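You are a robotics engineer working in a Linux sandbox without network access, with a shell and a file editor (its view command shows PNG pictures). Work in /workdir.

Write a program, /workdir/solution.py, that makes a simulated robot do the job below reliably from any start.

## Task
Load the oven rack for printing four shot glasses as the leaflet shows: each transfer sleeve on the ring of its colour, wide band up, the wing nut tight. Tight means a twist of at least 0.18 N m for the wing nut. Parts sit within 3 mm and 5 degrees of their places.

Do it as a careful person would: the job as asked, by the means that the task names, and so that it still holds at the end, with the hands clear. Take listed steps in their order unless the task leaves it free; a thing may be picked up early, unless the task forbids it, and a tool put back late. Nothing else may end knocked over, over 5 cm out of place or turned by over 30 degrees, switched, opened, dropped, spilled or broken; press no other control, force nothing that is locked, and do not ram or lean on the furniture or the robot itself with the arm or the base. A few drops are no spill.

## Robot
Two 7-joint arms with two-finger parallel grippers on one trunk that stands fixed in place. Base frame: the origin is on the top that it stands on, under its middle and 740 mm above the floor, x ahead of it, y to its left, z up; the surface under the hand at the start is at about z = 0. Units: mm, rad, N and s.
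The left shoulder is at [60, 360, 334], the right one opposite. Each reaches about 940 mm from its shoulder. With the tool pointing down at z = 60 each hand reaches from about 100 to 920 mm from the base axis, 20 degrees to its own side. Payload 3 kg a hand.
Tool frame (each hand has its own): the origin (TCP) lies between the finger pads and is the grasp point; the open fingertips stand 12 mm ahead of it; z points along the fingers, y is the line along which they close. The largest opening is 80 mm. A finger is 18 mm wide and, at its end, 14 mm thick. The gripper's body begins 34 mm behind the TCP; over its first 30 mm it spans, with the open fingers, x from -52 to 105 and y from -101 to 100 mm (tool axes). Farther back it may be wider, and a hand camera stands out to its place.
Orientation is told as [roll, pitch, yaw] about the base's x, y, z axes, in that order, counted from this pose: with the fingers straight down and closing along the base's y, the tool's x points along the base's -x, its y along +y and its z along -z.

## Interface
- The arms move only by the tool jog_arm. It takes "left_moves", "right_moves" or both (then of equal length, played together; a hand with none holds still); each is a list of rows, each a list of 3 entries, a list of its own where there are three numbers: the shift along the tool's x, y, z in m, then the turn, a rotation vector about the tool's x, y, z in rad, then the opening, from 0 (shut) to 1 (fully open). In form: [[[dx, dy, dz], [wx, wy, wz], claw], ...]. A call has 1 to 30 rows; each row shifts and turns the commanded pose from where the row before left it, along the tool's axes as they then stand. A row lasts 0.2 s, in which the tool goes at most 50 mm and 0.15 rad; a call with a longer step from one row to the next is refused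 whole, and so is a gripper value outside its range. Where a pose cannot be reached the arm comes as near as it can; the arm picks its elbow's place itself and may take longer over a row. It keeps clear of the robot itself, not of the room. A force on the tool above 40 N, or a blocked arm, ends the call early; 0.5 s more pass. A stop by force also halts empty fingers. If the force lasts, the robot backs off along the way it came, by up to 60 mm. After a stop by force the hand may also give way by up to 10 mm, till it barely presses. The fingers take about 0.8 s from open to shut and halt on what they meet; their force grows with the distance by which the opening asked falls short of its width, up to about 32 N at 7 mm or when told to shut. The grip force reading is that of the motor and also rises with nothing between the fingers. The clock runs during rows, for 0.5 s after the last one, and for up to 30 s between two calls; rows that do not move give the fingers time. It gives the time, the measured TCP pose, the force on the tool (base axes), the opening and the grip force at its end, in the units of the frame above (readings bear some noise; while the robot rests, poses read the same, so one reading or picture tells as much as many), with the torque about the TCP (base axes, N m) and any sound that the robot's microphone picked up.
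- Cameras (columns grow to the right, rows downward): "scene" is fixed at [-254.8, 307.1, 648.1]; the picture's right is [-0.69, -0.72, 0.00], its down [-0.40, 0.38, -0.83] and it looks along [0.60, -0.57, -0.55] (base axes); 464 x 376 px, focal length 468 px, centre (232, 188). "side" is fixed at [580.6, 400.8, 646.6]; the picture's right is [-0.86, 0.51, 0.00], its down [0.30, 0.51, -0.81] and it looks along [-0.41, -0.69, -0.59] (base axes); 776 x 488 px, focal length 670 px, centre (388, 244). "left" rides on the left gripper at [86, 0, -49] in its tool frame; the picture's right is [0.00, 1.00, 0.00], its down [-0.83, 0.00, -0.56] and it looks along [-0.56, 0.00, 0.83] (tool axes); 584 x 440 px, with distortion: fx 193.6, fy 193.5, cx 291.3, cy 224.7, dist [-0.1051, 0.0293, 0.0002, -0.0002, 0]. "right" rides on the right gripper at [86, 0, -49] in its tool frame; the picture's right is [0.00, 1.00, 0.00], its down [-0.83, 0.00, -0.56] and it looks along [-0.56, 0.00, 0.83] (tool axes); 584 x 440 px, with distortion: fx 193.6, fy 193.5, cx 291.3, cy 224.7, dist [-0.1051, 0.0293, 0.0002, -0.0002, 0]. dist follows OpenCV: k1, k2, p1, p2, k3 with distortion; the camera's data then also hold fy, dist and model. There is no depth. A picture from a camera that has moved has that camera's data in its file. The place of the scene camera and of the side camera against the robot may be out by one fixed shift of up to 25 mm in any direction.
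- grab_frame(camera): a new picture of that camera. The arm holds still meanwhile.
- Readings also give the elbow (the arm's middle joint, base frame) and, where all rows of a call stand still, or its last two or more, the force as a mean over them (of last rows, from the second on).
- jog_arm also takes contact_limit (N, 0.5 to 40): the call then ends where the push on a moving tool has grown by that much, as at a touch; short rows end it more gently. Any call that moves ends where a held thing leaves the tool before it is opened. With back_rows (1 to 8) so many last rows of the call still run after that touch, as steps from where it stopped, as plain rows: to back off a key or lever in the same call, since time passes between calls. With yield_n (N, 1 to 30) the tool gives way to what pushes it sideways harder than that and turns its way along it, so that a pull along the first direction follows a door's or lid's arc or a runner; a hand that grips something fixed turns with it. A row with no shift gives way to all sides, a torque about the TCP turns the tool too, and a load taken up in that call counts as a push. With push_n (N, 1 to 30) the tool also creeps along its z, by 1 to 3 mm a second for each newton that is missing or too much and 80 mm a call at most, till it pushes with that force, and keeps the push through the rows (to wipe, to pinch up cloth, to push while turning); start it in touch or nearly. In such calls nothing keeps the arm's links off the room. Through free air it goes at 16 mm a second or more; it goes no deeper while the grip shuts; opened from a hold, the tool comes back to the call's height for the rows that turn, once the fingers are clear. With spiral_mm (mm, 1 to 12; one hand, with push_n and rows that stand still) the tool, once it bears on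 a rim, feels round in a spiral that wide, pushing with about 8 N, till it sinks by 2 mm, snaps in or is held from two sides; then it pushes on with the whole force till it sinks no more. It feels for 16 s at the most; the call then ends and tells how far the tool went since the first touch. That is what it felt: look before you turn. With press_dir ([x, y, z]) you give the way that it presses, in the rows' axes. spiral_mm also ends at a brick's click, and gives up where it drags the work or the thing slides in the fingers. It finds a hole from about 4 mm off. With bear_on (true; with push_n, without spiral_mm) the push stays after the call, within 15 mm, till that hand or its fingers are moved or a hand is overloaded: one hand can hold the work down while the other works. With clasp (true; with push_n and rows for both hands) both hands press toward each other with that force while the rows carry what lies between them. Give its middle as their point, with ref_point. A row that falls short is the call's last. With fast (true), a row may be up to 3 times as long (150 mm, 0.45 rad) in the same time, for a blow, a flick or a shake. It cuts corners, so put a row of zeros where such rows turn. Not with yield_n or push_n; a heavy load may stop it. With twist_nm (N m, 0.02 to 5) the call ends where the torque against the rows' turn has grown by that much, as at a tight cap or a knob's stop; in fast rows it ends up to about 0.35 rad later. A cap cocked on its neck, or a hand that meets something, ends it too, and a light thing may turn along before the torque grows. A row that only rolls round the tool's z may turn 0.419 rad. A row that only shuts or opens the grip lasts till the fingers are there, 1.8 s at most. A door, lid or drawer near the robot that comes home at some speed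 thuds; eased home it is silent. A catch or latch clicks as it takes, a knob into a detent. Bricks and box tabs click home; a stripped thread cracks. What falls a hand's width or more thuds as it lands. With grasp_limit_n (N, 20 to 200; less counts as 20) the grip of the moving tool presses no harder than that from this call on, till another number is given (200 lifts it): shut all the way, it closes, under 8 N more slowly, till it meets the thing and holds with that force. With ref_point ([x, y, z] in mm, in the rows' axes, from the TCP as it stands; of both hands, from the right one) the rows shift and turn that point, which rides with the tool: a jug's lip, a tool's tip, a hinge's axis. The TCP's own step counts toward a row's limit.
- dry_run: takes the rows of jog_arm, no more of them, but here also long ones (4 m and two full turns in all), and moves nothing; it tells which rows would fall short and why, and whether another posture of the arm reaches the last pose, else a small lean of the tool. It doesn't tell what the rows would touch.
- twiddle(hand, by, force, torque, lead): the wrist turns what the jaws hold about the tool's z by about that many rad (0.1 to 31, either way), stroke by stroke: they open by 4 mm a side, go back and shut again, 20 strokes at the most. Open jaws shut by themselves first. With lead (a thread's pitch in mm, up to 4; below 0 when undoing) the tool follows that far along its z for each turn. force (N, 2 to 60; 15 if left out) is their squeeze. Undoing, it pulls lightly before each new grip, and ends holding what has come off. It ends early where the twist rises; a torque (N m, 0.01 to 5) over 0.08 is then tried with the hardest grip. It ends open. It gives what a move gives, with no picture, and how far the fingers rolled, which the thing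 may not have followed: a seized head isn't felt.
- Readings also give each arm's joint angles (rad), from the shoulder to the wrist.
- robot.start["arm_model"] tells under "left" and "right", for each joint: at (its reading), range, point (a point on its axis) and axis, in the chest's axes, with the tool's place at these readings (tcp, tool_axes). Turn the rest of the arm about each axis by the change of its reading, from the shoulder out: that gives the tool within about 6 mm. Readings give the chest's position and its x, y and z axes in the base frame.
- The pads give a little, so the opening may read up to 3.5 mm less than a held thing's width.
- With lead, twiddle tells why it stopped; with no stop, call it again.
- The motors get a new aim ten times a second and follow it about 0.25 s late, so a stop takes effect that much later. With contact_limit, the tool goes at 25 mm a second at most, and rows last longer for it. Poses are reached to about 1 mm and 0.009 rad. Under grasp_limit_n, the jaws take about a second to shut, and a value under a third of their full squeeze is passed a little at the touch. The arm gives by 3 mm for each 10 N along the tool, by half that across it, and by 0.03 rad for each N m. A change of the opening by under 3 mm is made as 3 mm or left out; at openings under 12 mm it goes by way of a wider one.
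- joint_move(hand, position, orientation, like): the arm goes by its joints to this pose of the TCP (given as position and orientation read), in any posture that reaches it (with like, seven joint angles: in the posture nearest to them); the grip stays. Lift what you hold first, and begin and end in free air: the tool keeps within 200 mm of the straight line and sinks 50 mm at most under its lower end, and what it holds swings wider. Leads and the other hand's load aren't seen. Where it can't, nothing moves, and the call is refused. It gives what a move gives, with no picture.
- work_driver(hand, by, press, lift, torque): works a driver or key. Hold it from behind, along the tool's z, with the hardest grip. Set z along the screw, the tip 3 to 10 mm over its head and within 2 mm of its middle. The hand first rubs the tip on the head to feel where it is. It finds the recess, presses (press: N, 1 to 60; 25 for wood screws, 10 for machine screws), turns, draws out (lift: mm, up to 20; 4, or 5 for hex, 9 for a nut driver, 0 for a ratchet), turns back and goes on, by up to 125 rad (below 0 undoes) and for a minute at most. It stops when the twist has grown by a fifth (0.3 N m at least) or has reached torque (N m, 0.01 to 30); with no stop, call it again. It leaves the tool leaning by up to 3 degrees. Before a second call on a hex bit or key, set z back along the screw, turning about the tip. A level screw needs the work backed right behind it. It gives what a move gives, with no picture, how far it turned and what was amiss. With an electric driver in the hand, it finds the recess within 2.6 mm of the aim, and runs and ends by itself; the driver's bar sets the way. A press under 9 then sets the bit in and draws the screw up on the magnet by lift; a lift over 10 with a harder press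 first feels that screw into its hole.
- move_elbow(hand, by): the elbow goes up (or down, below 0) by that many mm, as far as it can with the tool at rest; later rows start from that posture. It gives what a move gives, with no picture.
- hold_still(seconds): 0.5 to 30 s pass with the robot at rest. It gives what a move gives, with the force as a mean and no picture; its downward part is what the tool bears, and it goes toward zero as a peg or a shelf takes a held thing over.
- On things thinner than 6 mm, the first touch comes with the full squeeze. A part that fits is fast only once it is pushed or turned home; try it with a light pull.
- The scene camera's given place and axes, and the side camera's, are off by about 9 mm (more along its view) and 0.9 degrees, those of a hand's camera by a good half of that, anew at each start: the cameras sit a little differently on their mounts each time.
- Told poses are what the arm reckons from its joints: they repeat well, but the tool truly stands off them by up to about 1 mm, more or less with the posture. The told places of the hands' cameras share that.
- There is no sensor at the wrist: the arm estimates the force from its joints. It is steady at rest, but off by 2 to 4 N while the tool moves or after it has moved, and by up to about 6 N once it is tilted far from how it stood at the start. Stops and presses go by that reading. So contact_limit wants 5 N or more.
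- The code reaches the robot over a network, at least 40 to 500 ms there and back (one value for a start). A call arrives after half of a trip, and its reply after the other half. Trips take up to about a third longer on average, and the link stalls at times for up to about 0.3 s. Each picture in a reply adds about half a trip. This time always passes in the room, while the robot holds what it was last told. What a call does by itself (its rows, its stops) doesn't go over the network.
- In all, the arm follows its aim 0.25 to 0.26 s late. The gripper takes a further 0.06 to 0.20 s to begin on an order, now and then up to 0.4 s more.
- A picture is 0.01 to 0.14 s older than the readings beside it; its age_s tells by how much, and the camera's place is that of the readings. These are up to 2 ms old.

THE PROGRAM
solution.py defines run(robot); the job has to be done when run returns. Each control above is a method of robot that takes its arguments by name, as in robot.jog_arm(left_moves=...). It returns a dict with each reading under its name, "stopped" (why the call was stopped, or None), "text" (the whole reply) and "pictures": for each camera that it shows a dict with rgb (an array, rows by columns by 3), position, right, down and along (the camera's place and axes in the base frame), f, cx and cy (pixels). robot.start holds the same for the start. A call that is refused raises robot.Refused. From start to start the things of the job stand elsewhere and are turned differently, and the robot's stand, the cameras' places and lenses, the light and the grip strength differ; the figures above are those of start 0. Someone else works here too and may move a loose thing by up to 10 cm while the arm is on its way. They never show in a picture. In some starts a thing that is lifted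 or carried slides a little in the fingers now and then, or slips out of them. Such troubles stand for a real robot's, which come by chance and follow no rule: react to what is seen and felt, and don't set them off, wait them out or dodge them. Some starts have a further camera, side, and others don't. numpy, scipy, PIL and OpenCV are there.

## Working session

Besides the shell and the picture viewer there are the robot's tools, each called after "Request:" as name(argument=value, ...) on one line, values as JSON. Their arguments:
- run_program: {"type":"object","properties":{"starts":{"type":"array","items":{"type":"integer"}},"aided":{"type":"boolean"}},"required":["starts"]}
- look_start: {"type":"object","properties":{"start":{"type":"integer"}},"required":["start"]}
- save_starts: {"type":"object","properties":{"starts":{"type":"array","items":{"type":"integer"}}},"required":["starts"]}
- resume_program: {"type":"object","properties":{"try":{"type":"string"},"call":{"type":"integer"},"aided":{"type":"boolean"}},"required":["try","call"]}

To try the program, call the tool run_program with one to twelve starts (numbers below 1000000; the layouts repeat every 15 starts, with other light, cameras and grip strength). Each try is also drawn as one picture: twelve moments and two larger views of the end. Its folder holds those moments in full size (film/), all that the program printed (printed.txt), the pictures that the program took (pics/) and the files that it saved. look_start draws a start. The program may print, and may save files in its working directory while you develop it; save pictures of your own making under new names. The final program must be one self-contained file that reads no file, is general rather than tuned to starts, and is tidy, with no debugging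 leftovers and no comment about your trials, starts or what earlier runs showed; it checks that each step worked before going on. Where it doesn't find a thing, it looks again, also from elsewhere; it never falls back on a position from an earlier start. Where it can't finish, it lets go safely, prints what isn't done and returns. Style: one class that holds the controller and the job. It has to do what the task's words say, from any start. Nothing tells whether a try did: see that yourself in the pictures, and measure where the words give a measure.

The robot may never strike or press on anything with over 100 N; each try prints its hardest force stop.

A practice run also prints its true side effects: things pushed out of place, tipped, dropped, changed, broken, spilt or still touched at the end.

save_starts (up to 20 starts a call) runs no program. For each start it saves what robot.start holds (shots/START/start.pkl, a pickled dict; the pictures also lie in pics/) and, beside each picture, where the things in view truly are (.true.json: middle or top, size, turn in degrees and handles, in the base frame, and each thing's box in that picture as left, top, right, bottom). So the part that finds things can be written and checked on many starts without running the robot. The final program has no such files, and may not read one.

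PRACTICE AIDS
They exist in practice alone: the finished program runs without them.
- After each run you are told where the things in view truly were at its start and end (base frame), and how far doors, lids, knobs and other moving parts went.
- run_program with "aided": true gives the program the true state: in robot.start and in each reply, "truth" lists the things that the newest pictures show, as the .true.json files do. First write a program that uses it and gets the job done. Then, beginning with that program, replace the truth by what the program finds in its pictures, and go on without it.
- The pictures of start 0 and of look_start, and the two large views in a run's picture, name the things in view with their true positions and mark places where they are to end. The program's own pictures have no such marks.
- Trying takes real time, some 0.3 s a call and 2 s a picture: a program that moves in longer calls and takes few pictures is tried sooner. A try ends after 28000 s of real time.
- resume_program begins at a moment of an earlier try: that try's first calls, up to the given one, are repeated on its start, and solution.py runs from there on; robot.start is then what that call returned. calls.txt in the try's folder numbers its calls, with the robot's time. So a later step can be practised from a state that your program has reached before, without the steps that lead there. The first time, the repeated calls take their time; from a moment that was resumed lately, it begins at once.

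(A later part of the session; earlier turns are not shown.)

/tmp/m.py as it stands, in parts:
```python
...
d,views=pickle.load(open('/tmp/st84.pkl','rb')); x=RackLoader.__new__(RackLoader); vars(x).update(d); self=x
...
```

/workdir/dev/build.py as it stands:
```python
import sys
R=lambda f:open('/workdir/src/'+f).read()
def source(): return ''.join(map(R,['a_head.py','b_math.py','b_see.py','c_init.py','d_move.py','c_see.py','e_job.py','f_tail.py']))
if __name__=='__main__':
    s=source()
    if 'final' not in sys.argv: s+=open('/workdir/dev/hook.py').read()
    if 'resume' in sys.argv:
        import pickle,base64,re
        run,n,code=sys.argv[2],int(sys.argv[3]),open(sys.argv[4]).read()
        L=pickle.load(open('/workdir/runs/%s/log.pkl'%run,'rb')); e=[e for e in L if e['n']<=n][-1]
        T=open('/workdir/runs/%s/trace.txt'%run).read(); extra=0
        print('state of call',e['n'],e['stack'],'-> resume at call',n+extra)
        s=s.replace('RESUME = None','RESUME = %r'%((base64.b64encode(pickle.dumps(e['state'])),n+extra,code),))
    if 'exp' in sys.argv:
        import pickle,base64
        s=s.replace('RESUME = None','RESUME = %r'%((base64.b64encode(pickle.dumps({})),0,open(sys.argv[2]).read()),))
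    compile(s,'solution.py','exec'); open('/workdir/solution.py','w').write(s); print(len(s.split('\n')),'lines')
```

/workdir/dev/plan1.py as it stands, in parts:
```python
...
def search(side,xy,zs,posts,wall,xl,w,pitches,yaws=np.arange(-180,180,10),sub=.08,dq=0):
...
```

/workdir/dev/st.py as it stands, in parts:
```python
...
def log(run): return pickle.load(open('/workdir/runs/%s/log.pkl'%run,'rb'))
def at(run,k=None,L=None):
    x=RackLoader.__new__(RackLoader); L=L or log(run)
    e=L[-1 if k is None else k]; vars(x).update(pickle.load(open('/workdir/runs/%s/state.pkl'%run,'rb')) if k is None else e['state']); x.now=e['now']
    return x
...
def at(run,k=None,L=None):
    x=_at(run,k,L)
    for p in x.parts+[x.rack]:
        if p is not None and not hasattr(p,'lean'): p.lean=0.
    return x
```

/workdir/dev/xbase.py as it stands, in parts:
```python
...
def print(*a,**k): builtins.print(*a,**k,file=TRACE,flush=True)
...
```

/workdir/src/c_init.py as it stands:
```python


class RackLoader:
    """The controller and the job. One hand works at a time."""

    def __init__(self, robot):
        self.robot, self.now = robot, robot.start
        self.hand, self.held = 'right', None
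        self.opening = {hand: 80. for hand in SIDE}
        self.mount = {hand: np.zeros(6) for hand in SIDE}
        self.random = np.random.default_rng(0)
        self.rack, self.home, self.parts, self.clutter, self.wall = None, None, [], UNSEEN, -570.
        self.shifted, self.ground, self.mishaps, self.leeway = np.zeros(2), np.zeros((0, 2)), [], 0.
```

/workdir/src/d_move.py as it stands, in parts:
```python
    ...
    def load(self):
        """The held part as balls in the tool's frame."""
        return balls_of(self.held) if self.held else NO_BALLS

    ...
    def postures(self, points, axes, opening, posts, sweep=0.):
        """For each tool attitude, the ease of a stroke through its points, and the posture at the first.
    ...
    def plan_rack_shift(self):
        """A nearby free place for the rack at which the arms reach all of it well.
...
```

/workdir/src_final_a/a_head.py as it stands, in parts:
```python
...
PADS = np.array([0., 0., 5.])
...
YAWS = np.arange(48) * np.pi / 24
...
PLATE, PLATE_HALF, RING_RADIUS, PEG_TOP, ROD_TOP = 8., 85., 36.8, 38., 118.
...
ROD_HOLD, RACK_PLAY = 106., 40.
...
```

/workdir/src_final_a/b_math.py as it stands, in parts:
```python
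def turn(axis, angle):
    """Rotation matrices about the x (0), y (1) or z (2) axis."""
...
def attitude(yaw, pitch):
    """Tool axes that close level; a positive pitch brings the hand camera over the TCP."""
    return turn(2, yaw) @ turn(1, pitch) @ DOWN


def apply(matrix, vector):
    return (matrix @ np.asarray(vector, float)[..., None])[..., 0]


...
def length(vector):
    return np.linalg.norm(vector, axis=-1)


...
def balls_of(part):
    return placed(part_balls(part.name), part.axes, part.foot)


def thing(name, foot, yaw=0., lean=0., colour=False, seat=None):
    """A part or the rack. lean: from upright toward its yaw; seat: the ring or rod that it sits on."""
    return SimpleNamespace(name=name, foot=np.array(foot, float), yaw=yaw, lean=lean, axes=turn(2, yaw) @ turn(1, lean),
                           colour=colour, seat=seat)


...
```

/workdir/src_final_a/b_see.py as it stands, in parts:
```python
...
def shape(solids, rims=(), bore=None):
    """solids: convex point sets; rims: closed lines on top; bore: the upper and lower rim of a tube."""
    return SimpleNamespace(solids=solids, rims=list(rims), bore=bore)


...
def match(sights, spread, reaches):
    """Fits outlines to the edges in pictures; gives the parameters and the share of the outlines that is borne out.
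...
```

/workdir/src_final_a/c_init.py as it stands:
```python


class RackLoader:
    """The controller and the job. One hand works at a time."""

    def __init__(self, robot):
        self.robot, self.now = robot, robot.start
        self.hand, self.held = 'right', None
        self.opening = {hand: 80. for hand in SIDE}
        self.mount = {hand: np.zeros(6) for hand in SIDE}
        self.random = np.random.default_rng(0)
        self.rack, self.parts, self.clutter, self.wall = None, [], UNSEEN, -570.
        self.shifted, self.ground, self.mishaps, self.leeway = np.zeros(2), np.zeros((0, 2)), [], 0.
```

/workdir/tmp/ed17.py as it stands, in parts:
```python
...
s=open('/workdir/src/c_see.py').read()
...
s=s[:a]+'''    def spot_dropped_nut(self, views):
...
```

```bash
cd /workdir; grep -v "JM extra\|< refit\|joint r\|pic \[" runs/070_start228/trace.txt | grep -n "TRUTH oven\|shift\|survey\|make_room\|END\|find_rack" | head -40;  grep -v "JM extra\|< refit\|joint r\|pic \[" runs/070_start228/trace.txt | sed -n '/> shift_rack/,/< shift_rack/p' | cut -c1-200 | head -40
```

```text
4:> survey 
8: < find_rack [7] = True
44:< survey  = None (35s)
45:  < plan_rack_shift  = [ 273. -381.]
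46:  > shift_rack [ 273. -381.]
58:        TRUTH oven rack [274.0, -380.0, 59.0] yaw -92.0 tilt 0 [0.0, 118.0]
60:  < shift_rack  = True (18s)
61: < make_room  = None (18s)
250:  < plan_rack_shift  = None
251: < make_room  = None
438:  < plan_rack_shift  = None
439: < make_room  = None
619:  < plan_rack_shift  = None
620: < make_room  = None
721: < find_rack [view view view] = True
816:END real 588 s, robot 833 s, 547 calls, 135 pics
  > shift_rack [ 273. -381.]
      #24 jog_a r t107 [248.8, -466.8, 153.3] [0, 50, 15] F [-0.4, 2.3, 0.4] Tz 0.24 w 30.4 0.1   
   < sight_rack view = True
      #26 jog_a r t108 [247.9, -467.1, 138.9] [1, 50, 15] F [-1.3, 1.0, 1.6] Tz 0.15 w 30.4 0.0   
      #27 jog_a r t110 [247.9, -468.0, 108.9] [0, 50, 15] F [-2.0, 2.0, 1.7] Tz 0.32 w 30.4 0.0 {'contact_limit': 7}  
      #28 jog_a r t113 [247.7, -467.7, 108.8] [0, 50, 15] F [-1.7, 2.0, 2.2] Tz 0.28 w 7.4 19.4 {'grasp_limit_n': 20}  
      #29 jog_a r t114 [247.7, -467.7, 108.8] [0, 50, 15] F [-1.7, 1.9, 2.1] Tz 0.31 w 7.4 38.5 {'grasp_limit_n': 200}  
      #30 jog_a r t116 [248.4, -468.2, 116.9] [0, 50, 15] F [-0.4, 1.8, -13.2] Tz 0.1 w 7.4 39.4   
      #31 jog_a r t121 [277.1, -381.0, 116.2] [0, 50, 15] F [-0.9, -0.5, -12.9] Tz -0.04 w 7.4 39.2   
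      #32 jog_a r t123 [277.3, -379.7, 108.7] [0, 50, 15] F [-1.5, -0.4, -6.8] Tz 0.03 w 7.4 38.6   
      #33 jog_a r t124 [277.0, -379.4, 108.9] [0, 50, 15] F [-1.7, 0.0, 0.6] Tz 0.06 w 30.4 0.0   
      #34 jog_a r t126 [277.3, -379.5, 153.2] [0, 50, 16] F [-3.2, 1.6, -0.1] Tz 0.17 w 30.4 0.0   
        TRUTH oven rack [274.0, -380.0, 59.0] yaw -92.0 tilt 0 [0.0, 118.0]
   < sight_rack view = True
  < shift_rack  = True (18s)
```

```bash
cd /workdir; python - <<'E'
import glob,re,os
for f in sorted(glob.glob('runs/*/trace.txt')):
    L=open(f).read().split('\n'); last=None; inshift=False; step=''; n=0
    for l in L:
        if '> shift_rack' in l: inshift=True; gripped=False
        if 'grasp_limit_n' in l: gripped=True
        m=re.search(r'> transfer <(\w+)',l)
        if m: step=m.group(1)
        if '> tighten' in l: step='tighten'
        m=re.match(r'\s+#(\d+)',l)
        if m: n=int(m.group(1))
        m=re.search(r'TRUTH oven rack \[([-\d.]+), ([-\d.]+)',l)
        if m:
            p=(float(m.group(1)),float(m.group(2)))
            if not (inshift and gripped) and (last is None or abs(p[0]-last[0])+abs(p[1]-last[1])>15): print(f.split('/')[1],'call',n,'step',step,'inshift',inshift,last,'->',p)
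            last=p
        if '< shift_rack' in l: inshift=False
E
```

```text
025_start1 call 58 step  inshift False None -> (289.0, -398.0)
035_start71 call 565 step tighten inshift False None -> (293.0, -382.0)
```

```bash
cd /workdir; ls runs/*/trace.txt | wc -l; python - <<'E'
import glob,re,os,json
home={0:(234,-286),1:(291,-398),2:(239,-287),3:(261,-397),4:(269,-400),5:(245,-390),6:(237,-397),7:(255,-291),8:(238,-386),9:(247,-384),10:(257,-394),11:(293,-384),12:(259,-403),13:(269,-391),14:(255,-380)}
for f in sorted(glob.glob('runs/*/trace.txt')):
    if int(f.split('/')[1][:3])<36: continue
    L=open(f).read().split('\n'); n=0; step=''; out=[]
    for l in L:
        m=re.search(r'> transfer <(\w+)',l)
        if m: step=m.group(1)
        if '> tighten' in l: step='tighten'
        m=re.match(r'\s+#(\d+)',l)
        if m: n=int(m.group(1))
        if 'sight_rack' in l and '= False' in l: out.append((n,step))
        if '> shift_rack' in l: out.append((n,'shift'+l.split('shift_rack')[1]))
    if any(not s.startswith('shift') for _,s in out): print(f.split('/')[1],home[int(f.split('/')[1].split('start')[1])%15],out[:8])
E
```

```text
238
040_start121 (291, -398) [(21, 'shift [ 291.02 -395.14]'), (24, ''), (161, 'shift [ 277.04 -386.12]')]
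045_start136 (291, -398) [(22, 'shift [ 291.68 -394.83]'), (25, ''), (159, 'shift [ 277.78 -377.15]')]
045_start137 (239, -287) [(24, 'shift [ 271.19 -267.37]'), (27, '')]
045_start138 (261, -397) [(22, 'shift [ 273.97 -379.78]'), (25, '')]
047_start166 (291, -398) [(41, 'glass'), (83, 'shift [ 273.8  -392.99]')]
055_start193 (269, -391) [(22, 'shift [ 281.34 -383.28]'), (25, ''), (50, 'shift [ 279.57 -391.93]')]
```

```bash
cd /workdir; cat > /tmp/cov.py <<'E'
exec(open('/workdir/dev/st.py').read())
import glob, multiprocessing as mp, os
runs={}
for f in sorted(glob.glob('/workdir/runs/05[457]_start*/log.pkl'))+sorted(glob.glob('/workdir/runs/04[67]_start*/log.pkl')):
    r=f.split('/')[-2]; runs.setdefault(int(r.split('start')[1])%15,r)
ML=np.load('/tmp/map_left.npy')
def left(xy):
    i,j=int(round((xy[1]+490)/10)),int(round((xy[0]-180)/10))
    return ML[min(max(i,0),len(ML)-1),min(max(j,0),ML.shape[1]-1)]
def f(k):
    L=log(runs[k]); i=next(i for i,e in enumerate(L) if 'survey' not in e['stack'])
    x=at(runs[k],i,L); del L; x.leeway=0.; x.held=None; x.mishaps=[]; x.home=x.rack.foot[:2].copy(); R=copy(x.rack); out=[]
    rng=np.random.default_rng(k)
    discs=np.vstack([balls_of(p)[:,[0,1,3]] for p in x.parts]+[x.clutter[:,:3]])
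    for t in range(400):
        if len(out)>=14: break
        a=rng.uniform(0,7); d=rng.uniform(30,100); xy=x.home+d*np.array([np.cos(a),np.sin(a)])
        b=abs((discs[:,:2]-xy)@turn(2,R.yaw)[:2,:2])-PLATE_HALF
        if (length(np.maximum(b,0))-discs[:,2]).min()<2 or xy[0]-85<145 and abs(xy[1]+360)<170 and xy[0]<225: continue
        x.shifted=np.zeros(2); x.rack=thing('rack',(*xy,0),R.yaw)
        to=x.plan_rack_shift(); e=None
        if to is not None:
            posts=x.posts(); posts=posts[length(posts[:,:2]-xy)>8]; e=-1
            for pitch in np.radians([34,26,42,50]):
                axes=attitude(YAWS,pitch); pads=np.array([(*xy,150),(*xy,ROD_HOLD),(*to,ROD_HOLD),(*to,150)])
                e=max(e,x.postures(pads-apply(axes,PADS)[:,None],axes,30,posts)[0].max())
        end=to if e and e>.15 else xy
        out.append('%s->%s e%s L%.1f%s'%(xy.round().astype(int),None if to is None else to.round().astype(int),None if e is None else round(e,2),left(end),' BAD' if left(end)<=0.05 else ''))
    return k,x.home,out
with mp.Pool(2) as P:
    for k,h,o in P.imap(f,sorted(runs)):
        print(k,runs[k],h.round(),len(o),'far',sum(1 for s in o if 'None' not in s.split(' e')[0]),'|',' ; '.join(s for s in o if 'BAD' in s or float(s.split('L')[1].split()[0])<.35),flush=True)
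E
time OMP_NUM_THREADS=1 python /tmp/cov.py
```

```text
0 054_start180 [ 235. -285.] 4 far 0 | 
1 054_start181 [ 292. -397.] 14 far 13 | 
2 055_start182 [ 239. -287.] 14 far 5 | 
3 055_start183 [ 261. -397.] 14 far 14 | 
4 055_start184 [ 270. -400.] 14 far 6 | 
5 054_start170 [ 244. -391.] 14 far 8 | 
6 054_start171 [ 237. -398.] 14 far 6 | 
7 054_start172 [ 255. -292.] 14 far 2 | 
8 054_start173 [ 239. -386.] 14 far 7 | 
9 054_start174 [ 247. -385.] 0 far 0 | 
10 054_start175 [ 258. -395.] 14 far 6 | 
11 054_start176 [ 293. -383.] 14 far 9 | 
12 054_start177 [ 260. -402.] 14 far 7 | 
13 054_start178 [ 269. -391.] 14 far 12 | 
14 054_start179 [ 255. -380.] 14 far 8 | 
real	0m40.128s
user	1m15.421s
sys	0m2.020s
```

```bash
cd /workdir; python dev/build.py final; diff solution_final_a.py solution.py; awk 'length>130' solution.py | wc -l; cp solution.py solution_final_b.py; md5sum solution.py
```

```text
1693 lines
609c609
<         self.rack, self.parts, self.clutter, self.wall = None, [], UNSEEN, -570.
---
>         self.rack, self.home, self.parts, self.clutter, self.wall = None, None, [], UNSEEN, -570.
769c769,772
<         """A nearby free place for the rack at which the arms reach all of it well."""
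---
>         """A nearby free place for the rack at which the arms reach all of it well.
> 
>         A rack that has been pushed too far out of the left hand's reach goes back to about where it first stood.
>         """
778c781
<         def worth(xy):
---
>         def strain(xy):
780,781c783
<             return (min(length(xy + pegs - SHOULDER[:2]).min(), 175) + min(length(left_arm - SHOULDER[:2]).min(), 205)
<                     - 2 * max(length(xy - left_arm[0]) - 790, 0) - .2 * length(xy - self.rack.foot[:2]))
---
>             return max(205 - length(left_arm - SHOULDER[:2]).min(), 0) + 4 * max(length(xy - left_arm[0]) - 790, 0)
783c785,789
<         here, least = self.rack.foot[:2], np.minimum(gaps(self.rack.foot[:2]) - .5, 6)
---
>         def worth(xy):
>             return min(length(xy + pegs - SHOULDER[:2]).min(), 175) - strain(xy) - .2 * length(xy - here)
> 
>         here = best = self.rack.foot[:2]
>         least = np.minimum(gaps(here) - .5, 6)
785,787c791,796
<         places = [xy for xy in here - self.shifted + grid[length(grid) <= RACK_PLAY]
<                   if all((gaps(at) > least).all() for at in np.linspace(here, xy, 4))]
<         best = max(places + [here], key=worth)
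---
>         for middle in (here - self.shifted, self.home):
>             places = [xy for xy in middle + grid[length(grid) <= RACK_PLAY]
>                       if all((gaps(at) > least).all() for at in np.linspace(here, xy, 8))]
>             best = max(places + [best], key=worth)
>             if strain(best) < 30:
>                 break
1126a1136,1137
>         if self.home is None:
>             self.home = self.rack.foot[:2]
0
683269a96826523c38f0bc5b35c7ac39  solution.py
```

Request:
run_program(starts=[230,231,232,233,234,235,236,237,238,239,240,241])

```text
start 230: the program ran to its end; ended at 866 s after 537 calls; force stops 0; side effects: none; picture: runs/071_start230/film.png
truly, at the start (base frame, mm): oven rack middle [245.0, -391.0, 59.0], turned -93.0 degrees; white shot glass middle [208.0, -525.0, 40.0], turned -97.0 degrees; sunrise transfer sleeve middle [362.0, -638.0, 37.0], turned -83.0 degrees; silicone wrap middle [220.0, -243.0, 32.0], turned -114.0 degrees; white shot glass middle [290.0, -532.0, 40.0], turned -94.0 degrees; flower transfer sleeve middle [171.0, -632.0, 37.0], turned -51.0 degrees; silicone wrap middle [169.0, -147.0, 32.0], turned -106.0 degrees; white shot glass middle [403.0, -463.0, 40.0], turned -78.0 degrees; mountain transfer sleeve middle [448.0, -569.0, 37.0], turned -65.0 degrees; silicone wrap middle [313.0, -253.0, 32.0], turned -97.0 degrees; white shot glass middle [376.0, -529.0, 40.0], turned -105.0 degrees; wave transfer sleeve middle [278.0, -599.0, 37.0], turned -47.0 degrees; silicone wrap middle [298.0, -154.0, 32.0], turned -82.0 degrees; hold-down cross middle [424.0, -210.0, 8.0], turned -84.0 degrees; wing nut middle [459.0, -346.0, 11.0], turned -53.0 degrees; shipping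 label middle [412.0, -65.0, 75.0], turned -90.0 degrees
truly, at the end (base frame, mm): oven rack middle [282.0, -382.0, 59.0], turned -92.0 degrees; white shot glass middle [324.0, -427.0, 48.0], turned -130.0 degrees; sunrise transfer sleeve middle [240.0, -337.0, 45.0], turned -101.0 degrees; silicone wrap middle [323.0, -425.0, 40.0], turned -139.0 degrees; white shot glass middle [326.0, -340.0, 48.0], turned -148.0 degrees; flower transfer sleeve middle [236.0, -423.0, 45.0], turned 154.0 degrees; silicone wrap middle [326.0, -342.0, 40.0], turned -129.0 degrees; white shot glass middle [237.0, -424.0, 48.0], turned -170.0 degrees; mountain transfer sleeve middle [323.0, -426.0, 45.0], turned 114.0 degrees; silicone wrap middle [237.0, -423.0, 40.0], turned -139.0 degrees; white shot glass middle [241.0, -337.0, 48.0], turned -92.0 degrees; wave transfer sleeve middle [326.0, -341.0, 45.0], turned -94.0 degrees; silicone wrap middle [240.0, -337.0, 40.0], turned -165.0 degrees; hold-down cross middle [281.0, -382.0, 96.0], turned -3.0 degrees; wing nut middle [282.0, -382.0, 115.0], turned 120.0 degrees
The rack is loaded and the wing nut is tight.

start 231: the program ran to its end; ended at 792 s after 593 calls; force stops 0; side effects: none; picture: runs/071_start231/film.png
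truly, at the start (base frame, mm): oven rack middle [237.0, -397.0, 59.0], turned -85.0 degrees; white shot glass middle [224.0, -534.0, 40.0], turned -97.0 degrees; sunrise transfer sleeve middle [365.0, -624.0, 37.0], turned -108.0 degrees; silicone wrap middle [176.0, -252.0, 32.0], turned -97.0 degrees; white shot glass middle [294.0, -531.0, 40.0], turned -83.0 degrees; flower transfer sleeve middle [156.0, -561.0, 37.0], turned -49.0 degrees; silicone wrap middle [234.0, -159.0, 32.0], turned -95.0 degrees; white shot glass middle [403.0, -406.0, 40.0], turned -85.0 degrees; mountain transfer sleeve middle [450.0, -617.0, 37.0], turned -38.0 degrees; silicone wrap middle [266.0, -240.0, 32.0], turned -107.0 degrees; white shot glass middle [394.0, -498.0, 40.0], turned -88.0 degrees; wave transfer sleeve middle [260.0, -609.0, 37.0], turned -50.0 degrees; silicone wrap middle [305.0, -165.0, 32.0], turned -90.0 degrees; hold-down cross middle [414.0, -226.0, 8.0], turned -96.0 degrees; wing nut middle [445.0, -345.0, 11.0], turned -17.0 degrees; shipping label middle [412.0, -65.0, 75.0], turned -90.0 degrees
truly, at the end (base frame, mm): oven rack middle [277.0, -397.0, 59.0], turned -85.0 degrees; white shot glass middle [324.0, -436.0, 48.0], turned -107.0 degrees; sunrise transfer sleeve middle [232.0, -358.0, 45.0], turned -116.0 degrees; silicone wrap middle [323.0, -435.0, 40.0], turned -114.0 degrees; white shot glass middle [316.0, -350.0, 48.0], turned -86.0 degrees; flower transfer sleeve middle [237.0, -445.0, 45.0], turned -79.0 degrees; silicone wrap middle [237.0, -446.0, 40.0], turned -158.0 degrees; white shot glass middle [237.0, -444.0, 48.0], turned 167.0 degrees; mountain transfer sleeve middle [323.0, -435.0, 45.0], turned -107.0 degrees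; silicone wrap middle [315.0, -348.0, 40.0], turned -155.0 degrees; white shot glass middle [231.0, -358.0, 48.0], turned -90.0 degrees; wave transfer sleeve middle [315.0, -349.0, 45.0], turned -97.0 degrees; silicone wrap middle [231.0, -358.0, 40.0], turned -61.0 degrees; hold-down cross middle [277.0, -396.0, 96.0], turned 6.0 degrees; wing nut middle [277.0, -397.0, 115.0], turned 120.0 degrees
The rack is loaded and the wing nut is tight.

start 232: the program ran to its end; ended at 872 s after 617 calls; force stops 0; side effects: none; picture: runs/071_start232/film.png
truly, at the start (base frame, mm): oven rack middle [255.0, -291.0, 59.0], turned -81.0 degrees; white shot glass middle [211.0, -423.0, 40.0], turned -88.0 degrees; sunrise transfer sleeve middle [434.0, -406.0, 37.0], turned -114.0 degrees; silicone wrap middle [104.0, -204.0, 32.0], turned -76.0 degrees; white shot glass middle [290.0, -426.0, 40.0], turned -90.0 degrees; flower transfer sleeve middle [181.0, -501.0, 37.0], turned -49.0 degrees; silicone wrap middle [118.0, -63.0, 32.0], turned -85.0 degrees; white shot glass middle [441.0, -341.0, 40.0], turned -79.0 degrees; mountain transfer sleeve middle [371.0, -494.0, 37.0], turned -80.0 degrees; silicone wrap middle [346.0, -138.0, 32.0], turned -78.0 degrees; white shot glass middle [509.0, -333.0, 40.0], turned -90.0 degrees; wave transfer sleeve middle [265.0, -536.0, 37.0], turned -31.0 degrees; silicone wrap middle [250.0, -89.0, 32.0], turned -108.0 degrees; hold-down cross middle [461.0, -130.0, 8.0], turned -85.0 degrees; wing nut middle [424.0, -261.0, 11.0], turned -49.0 degrees; shipping label middle [412.0, 35.0, 75.0], turned -90.0 degrees
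truly, at the end (base frame, mm): oven rack middle [272.0, -292.0, 59.0], turned -81.0 degrees; white shot glass middle [308.0, -243.0, 48.0], turned -4.0 degrees; sunrise transfer sleeve middle [223.0, -256.0, 45.0], turned -105.0 degrees; silicone wrap middle [308.0, -243.0, 40.0], turned -98.0 degrees; white shot glass middle [320.0, -327.0, 48.0], turned -67.0 degrees; flower transfer sleeve middle [235.0, -341.0, 45.0], turned -109.0 degrees; silicone wrap middle [320.0, -329.0, 40.0], turned -39.0 degrees; white shot glass middle [222.0, -255.0, 48.0], turned -55.0 degrees; mountain transfer sleeve middle [320.0, -328.0, 45.0], turned -73.0 degrees; silicone wrap middle [235.0, -341.0, 40.0], turned 160.0 degrees; white shot glass middle [235.0, -341.0, 48.0], turned 84.0 degrees; wave transfer sleeve middle [309.0, -242.0, 45.0], turned -28.0 degrees; silicone wrap middle [223.0, -255.0, 40.0], turned -60.0 degrees; hold-down cross middle [272.0, -291.0, 96.0], turned 99.0 degrees; wing nut middle [272.0, -292.0, 115.0], turned -45.0 degrees
The rack is loaded and the wing nut is tight.

start 233: the program ran to its end; ended at 742 s after 565 calls; force stops 0; side effects: none; picture: runs/071_start233/film.png
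truly, at the start (base frame, mm): oven rack middle [238.0, -386.0, 59.0], turned -93.0 degrees; white shot glass middle [198.0, -528.0, 40.0], turned -104.0 degrees; sunrise transfer sleeve middle [295.0, -527.0, 37.0], turned -104.0 degrees; silicone wrap middle [226.0, -246.0, 32.0], turned -90.0 degrees; white shot glass middle [395.0, -438.0, 40.0], turned -116.0 degrees; silicone wrap middle [157.0, -185.0, 32.0], turned -89.0 degrees; white shot glass middle [475.0, -437.0, 40.0], turned -97.0 degrees; mountain transfer sleeve middle [501.0, -580.0, 37.0], turned -60.0 degrees; silicone wrap middle [306.0, -248.0, 32.0], turned -88.0 degrees; white shot glass middle [421.0, -504.0, 40.0], turned -109.0 degrees; wave transfer sleeve middle [330.0, -629.0, 37.0], turned -44.0 degrees; silicone wrap middle [259.0, -149.0, 32.0], turned -111.0 degrees; hold-down cross middle [437.0, -218.0, 8.0], turned -89.0 degrees; wing nut middle [412.0, -336.0, 11.0], turned -12.0 degrees; shipping label middle [412.0, -65.0, 75.0], turned -90.0 degrees; leaflet middle [624.0, -266.0, 139.0], turned -94.0 degrees
truly, at the end (base frame, mm): oven rack middle [273.0, -368.0, 59.0], turned -93.0 degrees; white shot glass middle [319.0, -327.0, 48.0], turned -92.0 degrees; sunrise transfer sleeve middle [232.0, -323.0, 45.0], turned -48.0 degrees; silicone wrap middle [313.0, -412.0, 40.0], turned -83.0 degrees; white shot glass middle [313.0, -413.0, 48.0], turned 174.0 degrees; flower transfer sleeve middle [228.0, -409.0, 45.0], turned -112.0 degrees; silicone wrap middle [319.0, -326.0, 40.0], turned -81.0 degrees; white shot glass middle [228.0, -408.0, 48.0], turned 87.0 degrees; mountain transfer sleeve middle [313.0, -413.0, 45.0], turned 148.0 degrees; silicone wrap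 middle [232.0, -323.0, 40.0], turned -99.0 degrees; white shot glass middle [232.0, -323.0, 48.0], turned -37.0 degrees; wave transfer sleeve middle [319.0, -326.0, 45.0], turned -65.0 degrees; silicone wrap middle [228.0, -409.0, 40.0], turned 169.0 degrees; hold-down cross middle [273.0, -369.0, 96.0], turned -3.0 degrees; wing nut middle [273.0, -368.0, 115.0], turned -38.0 degrees
The rack is loaded and the wing nut is tight.

start 234: the program ran to its end; ended at 730 s after 557 calls; force stops 0; side effects: none; picture: runs/071_start234/film.png
truly, at the start (base frame, mm): oven rack middle [247.0, -384.0, 59.0], turned -92.0 degrees; white shot glass middle [227.0, -507.0, 40.0], turned -86.0 degrees; sunrise transfer sleeve middle [362.0, -554.0, 37.0], turned -94.0 degrees; silicone wrap middle [226.0, -247.0, 32.0], turned -96.0 degrees; white shot glass middle [299.0, -519.0, 40.0], turned -87.0 degrees; flower transfer sleeve middle [182.0, -594.0, 37.0], turned -54.0 degrees; silicone wrap middle [222.0, -173.0, 32.0], turned -90.0 degrees; white shot glass middle [404.0, -435.0, 40.0], turned -102.0 degrees; mountain transfer sleeve middle [407.0, -626.0, 37.0], turned -72.0 degrees; silicone wrap middle [302.0, -238.0, 32.0], turned -92.0 degrees; white shot glass middle [429.0, -518.0, 40.0], turned -113.0 degrees; wave transfer sleeve middle [265.0, -606.0, 37.0], turned -48.0 degrees; silicone wrap middle [311.0, -141.0, 32.0], turned -87.0 degrees; hold-down cross middle [413.0, -201.0, 8.0], turned -87.0 degrees; wing nut middle [377.0, -328.0, 11.0], turned -32.0 degrees; shipping label middle [412.0, -65.0, 75.0], turned -90.0 degrees
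truly, at the end (base frame, mm): oven rack middle [264.0, -369.0, 59.0], turned -90.0 degrees; white shot glass middle [307.0, -412.0, 48.0], turned -109.0 degrees; sunrise transfer sleeve middle [221.0, -325.0, 45.0], turned -64.0 degrees; silicone wrap middle [306.0, -411.0, 40.0], turned -119.0 degrees; white shot glass middle [307.0, -326.0, 48.0], turned -137.0 degrees; flower transfer sleeve middle [220.0, -412.0, 45.0], turned -128.0 degrees; silicone wrap middle [306.0, -325.0, 40.0], turned -149.0 degrees; white shot glass middle [221.0, -411.0, 48.0], turned 145.0 degrees; mountain transfer sleeve middle [306.0, -411.0, 45.0], turned -177.0 degrees; silicone wrap middle [220.0, -412.0, 40.0], turned -120.0 degrees; white shot glass middle [221.0, -325.0, 48.0], turned -135.0 degrees; wave transfer sleeve middle [307.0, -325.0, 45.0], turned -119.0 degrees; silicone wrap middle [221.0, -324.0, 40.0], turned -35.0 degrees; hold-down cross middle [264.0, -369.0, 96.0], turned 0.0 degrees; wing nut middle [264.0, -369.0, 115.0], turned -94.0 degrees
The rack is loaded and the wing nut is tight.

start 235: the program ran to its end; ended at 841 s after 575 calls; force stops 0; side effects: none; picture: runs/071_start235/film.png
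truly, at the start (base frame, mm): oven rack middle [257.0, -394.0, 59.0], turned -92.0 degrees; white shot glass middle [206.0, -523.0, 40.0], turned -79.0 degrees; sunrise transfer sleeve middle [365.0, -625.0, 37.0], turned -85.0 degrees; silicone wrap middle [221.0, -237.0, 32.0], turned -89.0 degrees; white shot glass middle [291.0, -518.0, 40.0], turned -91.0 degrees; silicone wrap middle [134.0, -159.0, 32.0], turned -119.0 degrees; white shot glass middle [419.0, -455.0, 40.0], turned -86.0 degrees; mountain transfer sleeve middle [454.0, -584.0, 37.0], turned -35.0 degrees; silicone wrap middle [291.0, -247.0, 32.0], turned -89.0 degrees; white shot glass middle [431.0, -514.0, 40.0], turned -92.0 degrees; wave transfer sleeve middle [278.0, -574.0, 37.0], turned -2.0 degrees; silicone wrap middle [306.0, -158.0, 32.0], turned -79.0 degrees; hold-down cross middle [429.0, -227.0, 8.0], turned -93.0 degrees; wing nut middle [468.0, -380.0, 11.0], turned -31.0 degrees; leaflet middle [626.0, -352.0, 139.0], turned -86.0 degrees; shipping label middle [412.0, -65.0, 75.0], turned -90.0 degrees
truly, at the end (base frame, mm): oven rack middle [281.0, -381.0, 59.0], turned -92.0 degrees; white shot glass middle [322.0, -426.0, 48.0], turned -112.0 degrees; sunrise transfer sleeve middle [240.0, -336.0, 45.0], turned -103.0 degrees; silicone wrap middle [323.0, -425.0, 40.0], turned -136.0 degrees; white shot glass middle [326.0, -340.0, 48.0], turned -157.0 degrees; flower transfer sleeve middle [237.0, -422.0, 45.0], turned 137.0 degrees; silicone wrap middle [326.0, -340.0, 40.0], turned 159.0 degrees; white shot glass middle [236.0, -422.0, 48.0], turned 165.0 degrees; mountain transfer sleeve middle [322.0, -426.0, 45.0], turned -97.0 degrees; silicone wrap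 middle [237.0, -422.0, 40.0], turned -140.0 degrees; white shot glass middle [241.0, -336.0, 48.0], turned -20.0 degrees; wave transfer sleeve middle [326.0, -340.0, 45.0], turned -12.0 degrees; silicone wrap middle [240.0, -336.0, 40.0], turned -157.0 degrees; hold-down cross middle [282.0, -381.0, 96.0], turned -2.0 degrees; wing nut middle [281.0, -381.0, 115.0], turned 148.0 degrees
The rack is loaded and the wing nut is tight.

start 236: the program ran to its end; ended at 853 s after 578 calls; force stops 0; side effects: none; picture: runs/071_start236/film.png
truly, at the start (base frame, mm): oven rack middle [293.0, -384.0, 59.0], turned -89.0 degrees; white shot glass middle [130.0, -490.0, 40.0], turned -101.0 degrees; sunrise transfer sleeve middle [366.0, -599.0, 37.0], turned -89.0 degrees; silicone wrap middle [150.0, -267.0, 32.0], turned -106.0 degrees; white shot glass middle [248.0, -513.0, 40.0], turned -80.0 degrees; flower transfer sleeve middle [100.0, -583.0, 37.0], turned -84.0 degrees; silicone wrap middle [234.0, -191.0, 32.0], turned -78.0 degrees; white shot glass middle [341.0, -525.0, 40.0], turned -89.0 degrees; mountain transfer sleeve middle [443.0, -622.0, 37.0], turned -67.0 degrees; silicone wrap middle [305.0, -248.0, 32.0], turned -90.0 degrees; white shot glass middle [430.0, -510.0, 40.0], turned -112.0 degrees; wave transfer sleeve middle [291.0, -603.0, 37.0], turned -37.0 degrees; silicone wrap middle [322.0, -174.0, 32.0], turned -85.0 degrees; hold-down cross middle [424.0, -225.0, 8.0], turned -87.0 degrees; wing nut middle [443.0, -449.0, 11.0], turned -36.0 degrees; leaflet middle [585.0, -441.0, 139.0], turned -90.0 degrees
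truly, at the end (base frame, mm): oven rack middle [293.0, -384.0, 59.0], turned -89.0 degrees; white shot glass middle [337.0, -426.0, 48.0], turned -115.0 degrees; sunrise transfer sleeve middle [249.0, -341.0, 45.0], turned -118.0 degrees; silicone wrap middle [336.0, -425.0, 40.0], turned -128.0 degrees; white shot glass middle [336.0, -341.0, 48.0], turned -86.0 degrees; flower transfer sleeve middle [250.0, -428.0, 45.0], turned -153.0 degrees; silicone wrap middle [335.0, -341.0, 40.0], turned -138.0 degrees; white shot glass middle [251.0, -428.0, 48.0], turned -163.0 degrees; mountain transfer sleeve middle [336.0, -426.0, 45.0], turned 159.0 degrees; silicone wrap middle [250.0, -429.0, 40.0], turned -144.0 degrees; white shot glass middle [250.0, -342.0, 48.0], turned -171.0 degrees; wave transfer sleeve middle [336.0, -341.0, 45.0], turned -28.0 degrees; silicone wrap middle [249.0, -340.0, 40.0], turned -171.0 degrees; hold-down cross middle [293.0, -383.0, 96.0], turned 1.0 degrees; wing nut middle [293.0, -384.0, 115.0], turned 122.0 degrees
The rack is loaded and the wing nut is tight.

start 237: the program ran to its end; ended at 694 s after 523 calls; force stops 0; side effects: none; picture: runs/071_start237/film.png
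truly, at the start (base frame, mm): oven rack middle [259.0, -403.0, 59.0], turned -93.0 degrees; white shot glass middle [229.0, -533.0, 40.0], turned -92.0 degrees; sunrise transfer sleeve middle [364.0, -609.0, 37.0], turned -84.0 degrees; silicone wrap middle [218.0, -250.0, 32.0], turned -88.0 degrees; white shot glass middle [292.0, -534.0, 40.0], turned -89.0 degrees; silicone wrap middle [134.0, -160.0, 32.0], turned -78.0 degrees; white shot glass middle [443.0, -446.0, 40.0], turned -108.0 degrees; mountain transfer sleeve middle [457.0, -539.0, 37.0], turned -23.0 degrees; silicone wrap middle [321.0, -257.0, 32.0], turned -96.0 degrees; white shot glass middle [367.0, -528.0, 40.0], turned -90.0 degrees; wave transfer sleeve middle [288.0, -595.0, 37.0], turned 6.0 degrees; silicone wrap middle [280.0, -151.0, 32.0], turned -72.0 degrees; hold-down cross middle [429.0, -213.0, 8.0], turned -80.0 degrees; wing nut middle [429.0, -312.0, 11.0], turned -17.0 degrees; shipping label middle [412.0, -65.0, 75.0], turned -90.0 degrees; label feeder middle [438.0, -65.0, 38.0], turned -90.0 degrees
truly, at the end (base frame, mm): oven rack middle [284.0, -390.0, 59.0], turned -93.0 degrees; white shot glass middle [324.0, -436.0, 48.0], turned -117.0 degrees; sunrise transfer sleeve middle [244.0, -344.0, 45.0], turned -103.0 degrees; silicone wrap middle [323.0, -434.0, 40.0], turned -98.0 degrees; white shot glass middle [328.0, -349.0, 48.0], turned -160.0 degrees; flower transfer sleeve middle [238.0, -431.0, 45.0], turned -99.0 degrees; silicone wrap middle [329.0, -350.0, 40.0], turned -166.0 degrees; white shot glass middle [243.0, -344.0, 48.0], turned -119.0 degrees; mountain transfer sleeve middle [324.0, -435.0, 45.0], turned -101.0 degrees; silicone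 wrap middle [238.0, -431.0, 40.0], turned -128.0 degrees; white shot glass middle [239.0, -430.0, 48.0], turned -168.0 degrees; wave transfer sleeve middle [328.0, -350.0, 45.0], turned -44.0 degrees; silicone wrap middle [243.0, -343.0, 40.0], turned -166.0 degrees; hold-down cross middle [283.0, -390.0, 96.0], turned -93.0 degrees; wing nut middle [284.0, -390.0, 115.0], turned -29.0 degrees
The rack is loaded and the wing nut is tight.

start 238: the program ran to its end; ended at 1129 s after 643 calls; force stops 0; side effects: none; picture: runs/071_start238/film.png
truly, at the start (base frame, mm): oven rack middle [269.0, -391.0, 59.0], turned -89.0 degrees; white shot glass middle [229.0, -532.0, 40.0], turned -96.0 degrees; sunrise transfer sleeve middle [362.0, -598.0, 37.0], turned -90.0 degrees; silicone wrap middle [219.0, -258.0, 32.0], turned -92.0 degrees; white shot glass middle [290.0, -526.0, 40.0], turned -90.0 degrees; silicone wrap middle [161.0, -162.0, 32.0], turned -93.0 degrees; white shot glass middle [439.0, -470.0, 40.0], turned -85.0 degrees; mountain transfer sleeve middle [443.0, -629.0, 37.0], turned -59.0 degrees; silicone wrap middle [298.0, -252.0, 32.0], turned -96.0 degrees; white shot glass middle [420.0, -526.0, 40.0], turned -92.0 degrees; wave transfer sleeve middle [259.0, -604.0, 37.0], turned -54.0 degrees; silicone wrap middle [293.0, -146.0, 32.0], turned -86.0 degrees; hold-down cross middle [419.0, -216.0, 8.0], turned -94.0 degrees; wing nut middle [427.0, -393.0, 11.0], turned 2.0 degrees; shipping label middle [412.0, -65.0, 75.0], turned -90.0 degrees; leaflet middle [605.0, -426.0, 139.0], turned -89.0 degrees
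truly, at the end (base frame, mm): oven rack middle [276.0, -383.0, 59.0], turned -90.0 degrees; white shot glass middle [319.0, -426.0, 48.0], turned -134.0 degrees; sunrise transfer sleeve middle [233.0, -339.0, 45.0], turned -104.0 degrees; silicone wrap middle [319.0, -425.0, 40.0], turned -96.0 degrees; white shot glass middle [320.0, -340.0, 48.0], turned -113.0 degrees; flower transfer sleeve middle [232.0, -425.0, 45.0], turned -116.0 degrees; silicone wrap middle [320.0, -339.0, 40.0], turned -132.0 degrees; white shot glass middle [233.0, -425.0, 48.0], turned 125.0 degrees; mountain transfer sleeve middle [319.0, -426.0, 45.0], turned 150.0 degrees; silicone wrap middle [232.0, -425.0, 40.0], turned -146.0 degrees; white shot glass middle [233.0, -339.0, 48.0], turned 110.0 degrees; wave transfer sleeve middle [321.0, -339.0, 45.0], turned -101.0 degrees; silicone wrap middle [233.0, -339.0, 40.0], turned 131.0 degrees; hold-down cross middle [276.0, -383.0, 96.0], turned -1.0 degrees; wing nut middle [276.0, -383.0, 115.0], turned -48.0 degrees
The rack is loaded and the wing nut is tight.

start 239: the program ran to its end; ended at 752 s after 513 calls; force stops 0; side effects: none; picture: runs/071_start239/film.png
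truly, at the start (base frame, mm): oven rack middle [255.0, -380.0, 59.0], turned -87.0 degrees; white shot glass middle [161.0, -513.0, 40.0], turned -75.0 degrees; sunrise transfer sleeve middle [366.0, -614.0, 37.0], turned -85.0 degrees; silicone wrap middle [223.0, -245.0, 32.0], turned -91.0 degrees; white shot glass middle [280.0, -516.0, 40.0], turned -86.0 degrees; flower transfer sleeve middle [162.0, -581.0, 37.0], turned -53.0 degrees; silicone wrap middle [200.0, -149.0, 32.0], turned -107.0 degrees; white shot glass middle [358.0, -534.0, 40.0], turned -93.0 degrees; mountain transfer sleeve middle [434.0, -626.0, 37.0], turned -46.0 degrees; silicone wrap middle [305.0, -245.0, 32.0], turned -92.0 degrees; white shot glass middle [446.0, -501.0, 40.0], turned -55.0 degrees; wave transfer sleeve middle [247.0, -594.0, 37.0], turned -63.0 degrees; silicone wrap middle [303.0, -154.0, 32.0], turned -86.0 degrees; hold-down cross middle [419.0, -244.0, 8.0], turned -92.0 degrees; wing nut middle [420.0, -429.0, 11.0], turned -5.0 degrees; leaflet middle [617.0, -387.0, 139.0], turned -85.0 degrees
truly, at the end (base frame, mm): oven rack middle [285.0, -390.0, 59.0], turned -87.0 degrees; white shot glass middle [330.0, -431.0, 48.0], turned -72.0 degrees; sunrise transfer sleeve middle [240.0, -349.0, 45.0], turned -90.0 degrees; silicone wrap middle [329.0, -430.0, 40.0], turned -98.0 degrees; white shot glass middle [325.0, -345.0, 48.0], turned -90.0 degrees; flower transfer sleeve middle [243.0, -435.0, 45.0], turned -118.0 degrees; silicone wrap middle [325.0, -346.0, 40.0], turned -172.0 degrees; white shot glass middle [244.0, -436.0, 48.0], turned -150.0 degrees; mountain transfer sleeve middle [329.0, -430.0, 45.0], turned -103.0 degrees; silicone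 wrap middle [244.0, -436.0, 40.0], turned -144.0 degrees; white shot glass middle [239.0, -350.0, 48.0], turned -74.0 degrees; wave transfer sleeve middle [324.0, -345.0, 45.0], turned -105.0 degrees; silicone wrap middle [240.0, -349.0, 40.0], turned -163.0 degrees; hold-down cross middle [285.0, -390.0, 96.0], turned 3.0 degrees; wing nut middle [285.0, -390.0, 115.0], turned -13.0 degrees
The rack is loaded and the wing nut is tight.

start 240: the program ran to its end; ended at 878 s after 594 calls; force stops 0; side effects: none; picture: runs/071_start240/film.png
truly, at the start (base frame, mm): oven rack middle [234.0, -286.0, 59.0], turned -90.0 degrees; white shot glass middle [179.0, -428.0, 40.0], turned -70.0 degrees; sunrise transfer sleeve middle [370.0, -455.0, 37.0], turned -89.0 degrees; silicone wrap middle [223.0, -147.0, 32.0], turned -76.0 degrees; white shot glass middle [291.0, -414.0, 40.0], turned -76.0 degrees; flower transfer sleeve middle [159.0, -494.0, 37.0], turned -84.0 degrees; silicone wrap middle [106.0, -93.0, 32.0], turned -85.0 degrees; white shot glass middle [446.0, -368.0, 40.0], turned -96.0 degrees; mountain transfer sleeve middle [464.0, -524.0, 37.0], turned -86.0 degrees; silicone wrap middle [299.0, -148.0, 32.0], turned -80.0 degrees; white shot glass middle [371.0, -392.0, 40.0], turned -81.0 degrees; wave transfer sleeve middle [302.0, -522.0, 37.0], turned -15.0 degrees; silicone wrap middle [275.0, -54.0, 32.0], turned -96.0 degrees; hold-down cross middle [456.0, -109.0, 8.0], turned -102.0 degrees; wing nut middle [369.0, -242.0, 11.0], turned -18.0 degrees; shipping label middle [412.0, 35.0, 75.0], turned -90.0 degrees
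truly, at the end (base frame, mm): oven rack middle [254.0, -265.0, 59.0], turned -90.0 degrees; white shot glass middle [297.0, -222.0, 48.0], turned 13.0 degrees; sunrise transfer sleeve middle [211.0, -222.0, 45.0], turned -82.0 degrees; silicone wrap middle [298.0, -223.0, 40.0], turned -77.0 degrees; white shot glass middle [296.0, -309.0, 48.0], turned -61.0 degrees; flower transfer sleeve middle [211.0, -308.0, 45.0], turned -108.0 degrees; silicone wrap middle [297.0, -309.0, 40.0], turned -46.0 degrees; white shot glass middle [210.0, -309.0, 48.0], turned 134.0 degrees; mountain transfer sleeve middle [297.0, -309.0, 45.0], turned -141.0 degrees; silicone wrap middle [211.0, -223.0, 40.0], turned -97.0 degrees; white shot glass middle [211.0, -222.0, 48.0], turned -73.0 degrees; wave transfer sleeve middle [298.0, -223.0, 45.0], turned -37.0 degrees; silicone wrap middle [210.0, -308.0, 40.0], turned 130.0 degrees; hold-down cross middle [255.0, -265.0, 96.0], turned 0.0 degrees; wing nut middle [254.0, -265.0, 115.0], turned -50.0 degrees
The rack is loaded and the wing nut is tight.

start 241: the program ran to its end; ended at 916 s after 596 calls; force stops 0; side effects: none; picture: runs/071_start241/film.png
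truly, at the start (base frame, mm): oven rack middle [291.0, -398.0, 59.0], turned -94.0 degrees; sunrise transfer sleeve middle [362.0, -618.0, 37.0], turned -89.0 degrees; silicone wrap middle [179.0, -243.0, 32.0], turned -71.0 degrees; white shot glass middle [236.0, -532.0, 40.0], turned -91.0 degrees; silicone wrap middle [209.0, -144.0, 32.0], turned -96.0 degrees; white shot glass middle [436.0, -427.0, 40.0], turned -63.0 degrees; mountain transfer sleeve middle [437.0, -595.0, 37.0], turned -39.0 degrees; silicone wrap middle [299.0, -257.0, 32.0], turned -101.0 degrees; white shot glass middle [454.0, -502.0, 40.0], turned -60.0 degrees; wave transfer sleeve middle [303.0, -536.0, 37.0], turned -28.0 degrees; silicone wrap middle [289.0, -176.0, 32.0], turned -61.0 degrees; hold-down cross middle [426.0, -220.0, 8.0], turned -96.0 degrees; wing nut middle [439.0, -345.0, 11.0], turned 4.0 degrees; shipping label middle [412.0, -65.0, 75.0], turned -90.0 degrees; label feeder middle [438.0, -65.0, 38.0], turned -90.0 degrees; leaflet middle [601.0, -415.0, 139.0], turned -92.0 degrees
truly, at the end (base frame, mm): oven rack middle [292.0, -394.0, 59.0], turned -91.0 degrees; white shot glass middle [334.0, -438.0, 48.0], turned -110.0 degrees; sunrise transfer sleeve middle [250.0, -351.0, 45.0], turned -104.0 degrees; silicone wrap middle [334.0, -438.0, 40.0], turned -110.0 degrees; white shot glass middle [335.0, -352.0, 48.0], turned -92.0 degrees; flower transfer sleeve middle [248.0, -437.0, 45.0], turned 168.0 degrees; silicone wrap middle [247.0, -437.0, 40.0], turned -127.0 degrees; white shot glass middle [248.0, -437.0, 48.0], turned 153.0 degrees; mountain transfer sleeve middle [334.0, -438.0, 45.0], turned 122.0 degrees; silicone wrap middle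 [333.0, -352.0, 40.0], turned -139.0 degrees; white shot glass middle [249.0, -351.0, 48.0], turned -158.0 degrees; wave transfer sleeve middle [334.0, -352.0, 45.0], turned -42.0 degrees; silicone wrap middle [250.0, -350.0, 40.0], turned -159.0 degrees; hold-down cross middle [292.0, -394.0, 96.0], turned -1.0 degrees; wing nut middle [292.0, -394.0, 115.0], turned 88.0 degrees
The rack is loaded and the wing nut is tight.
```

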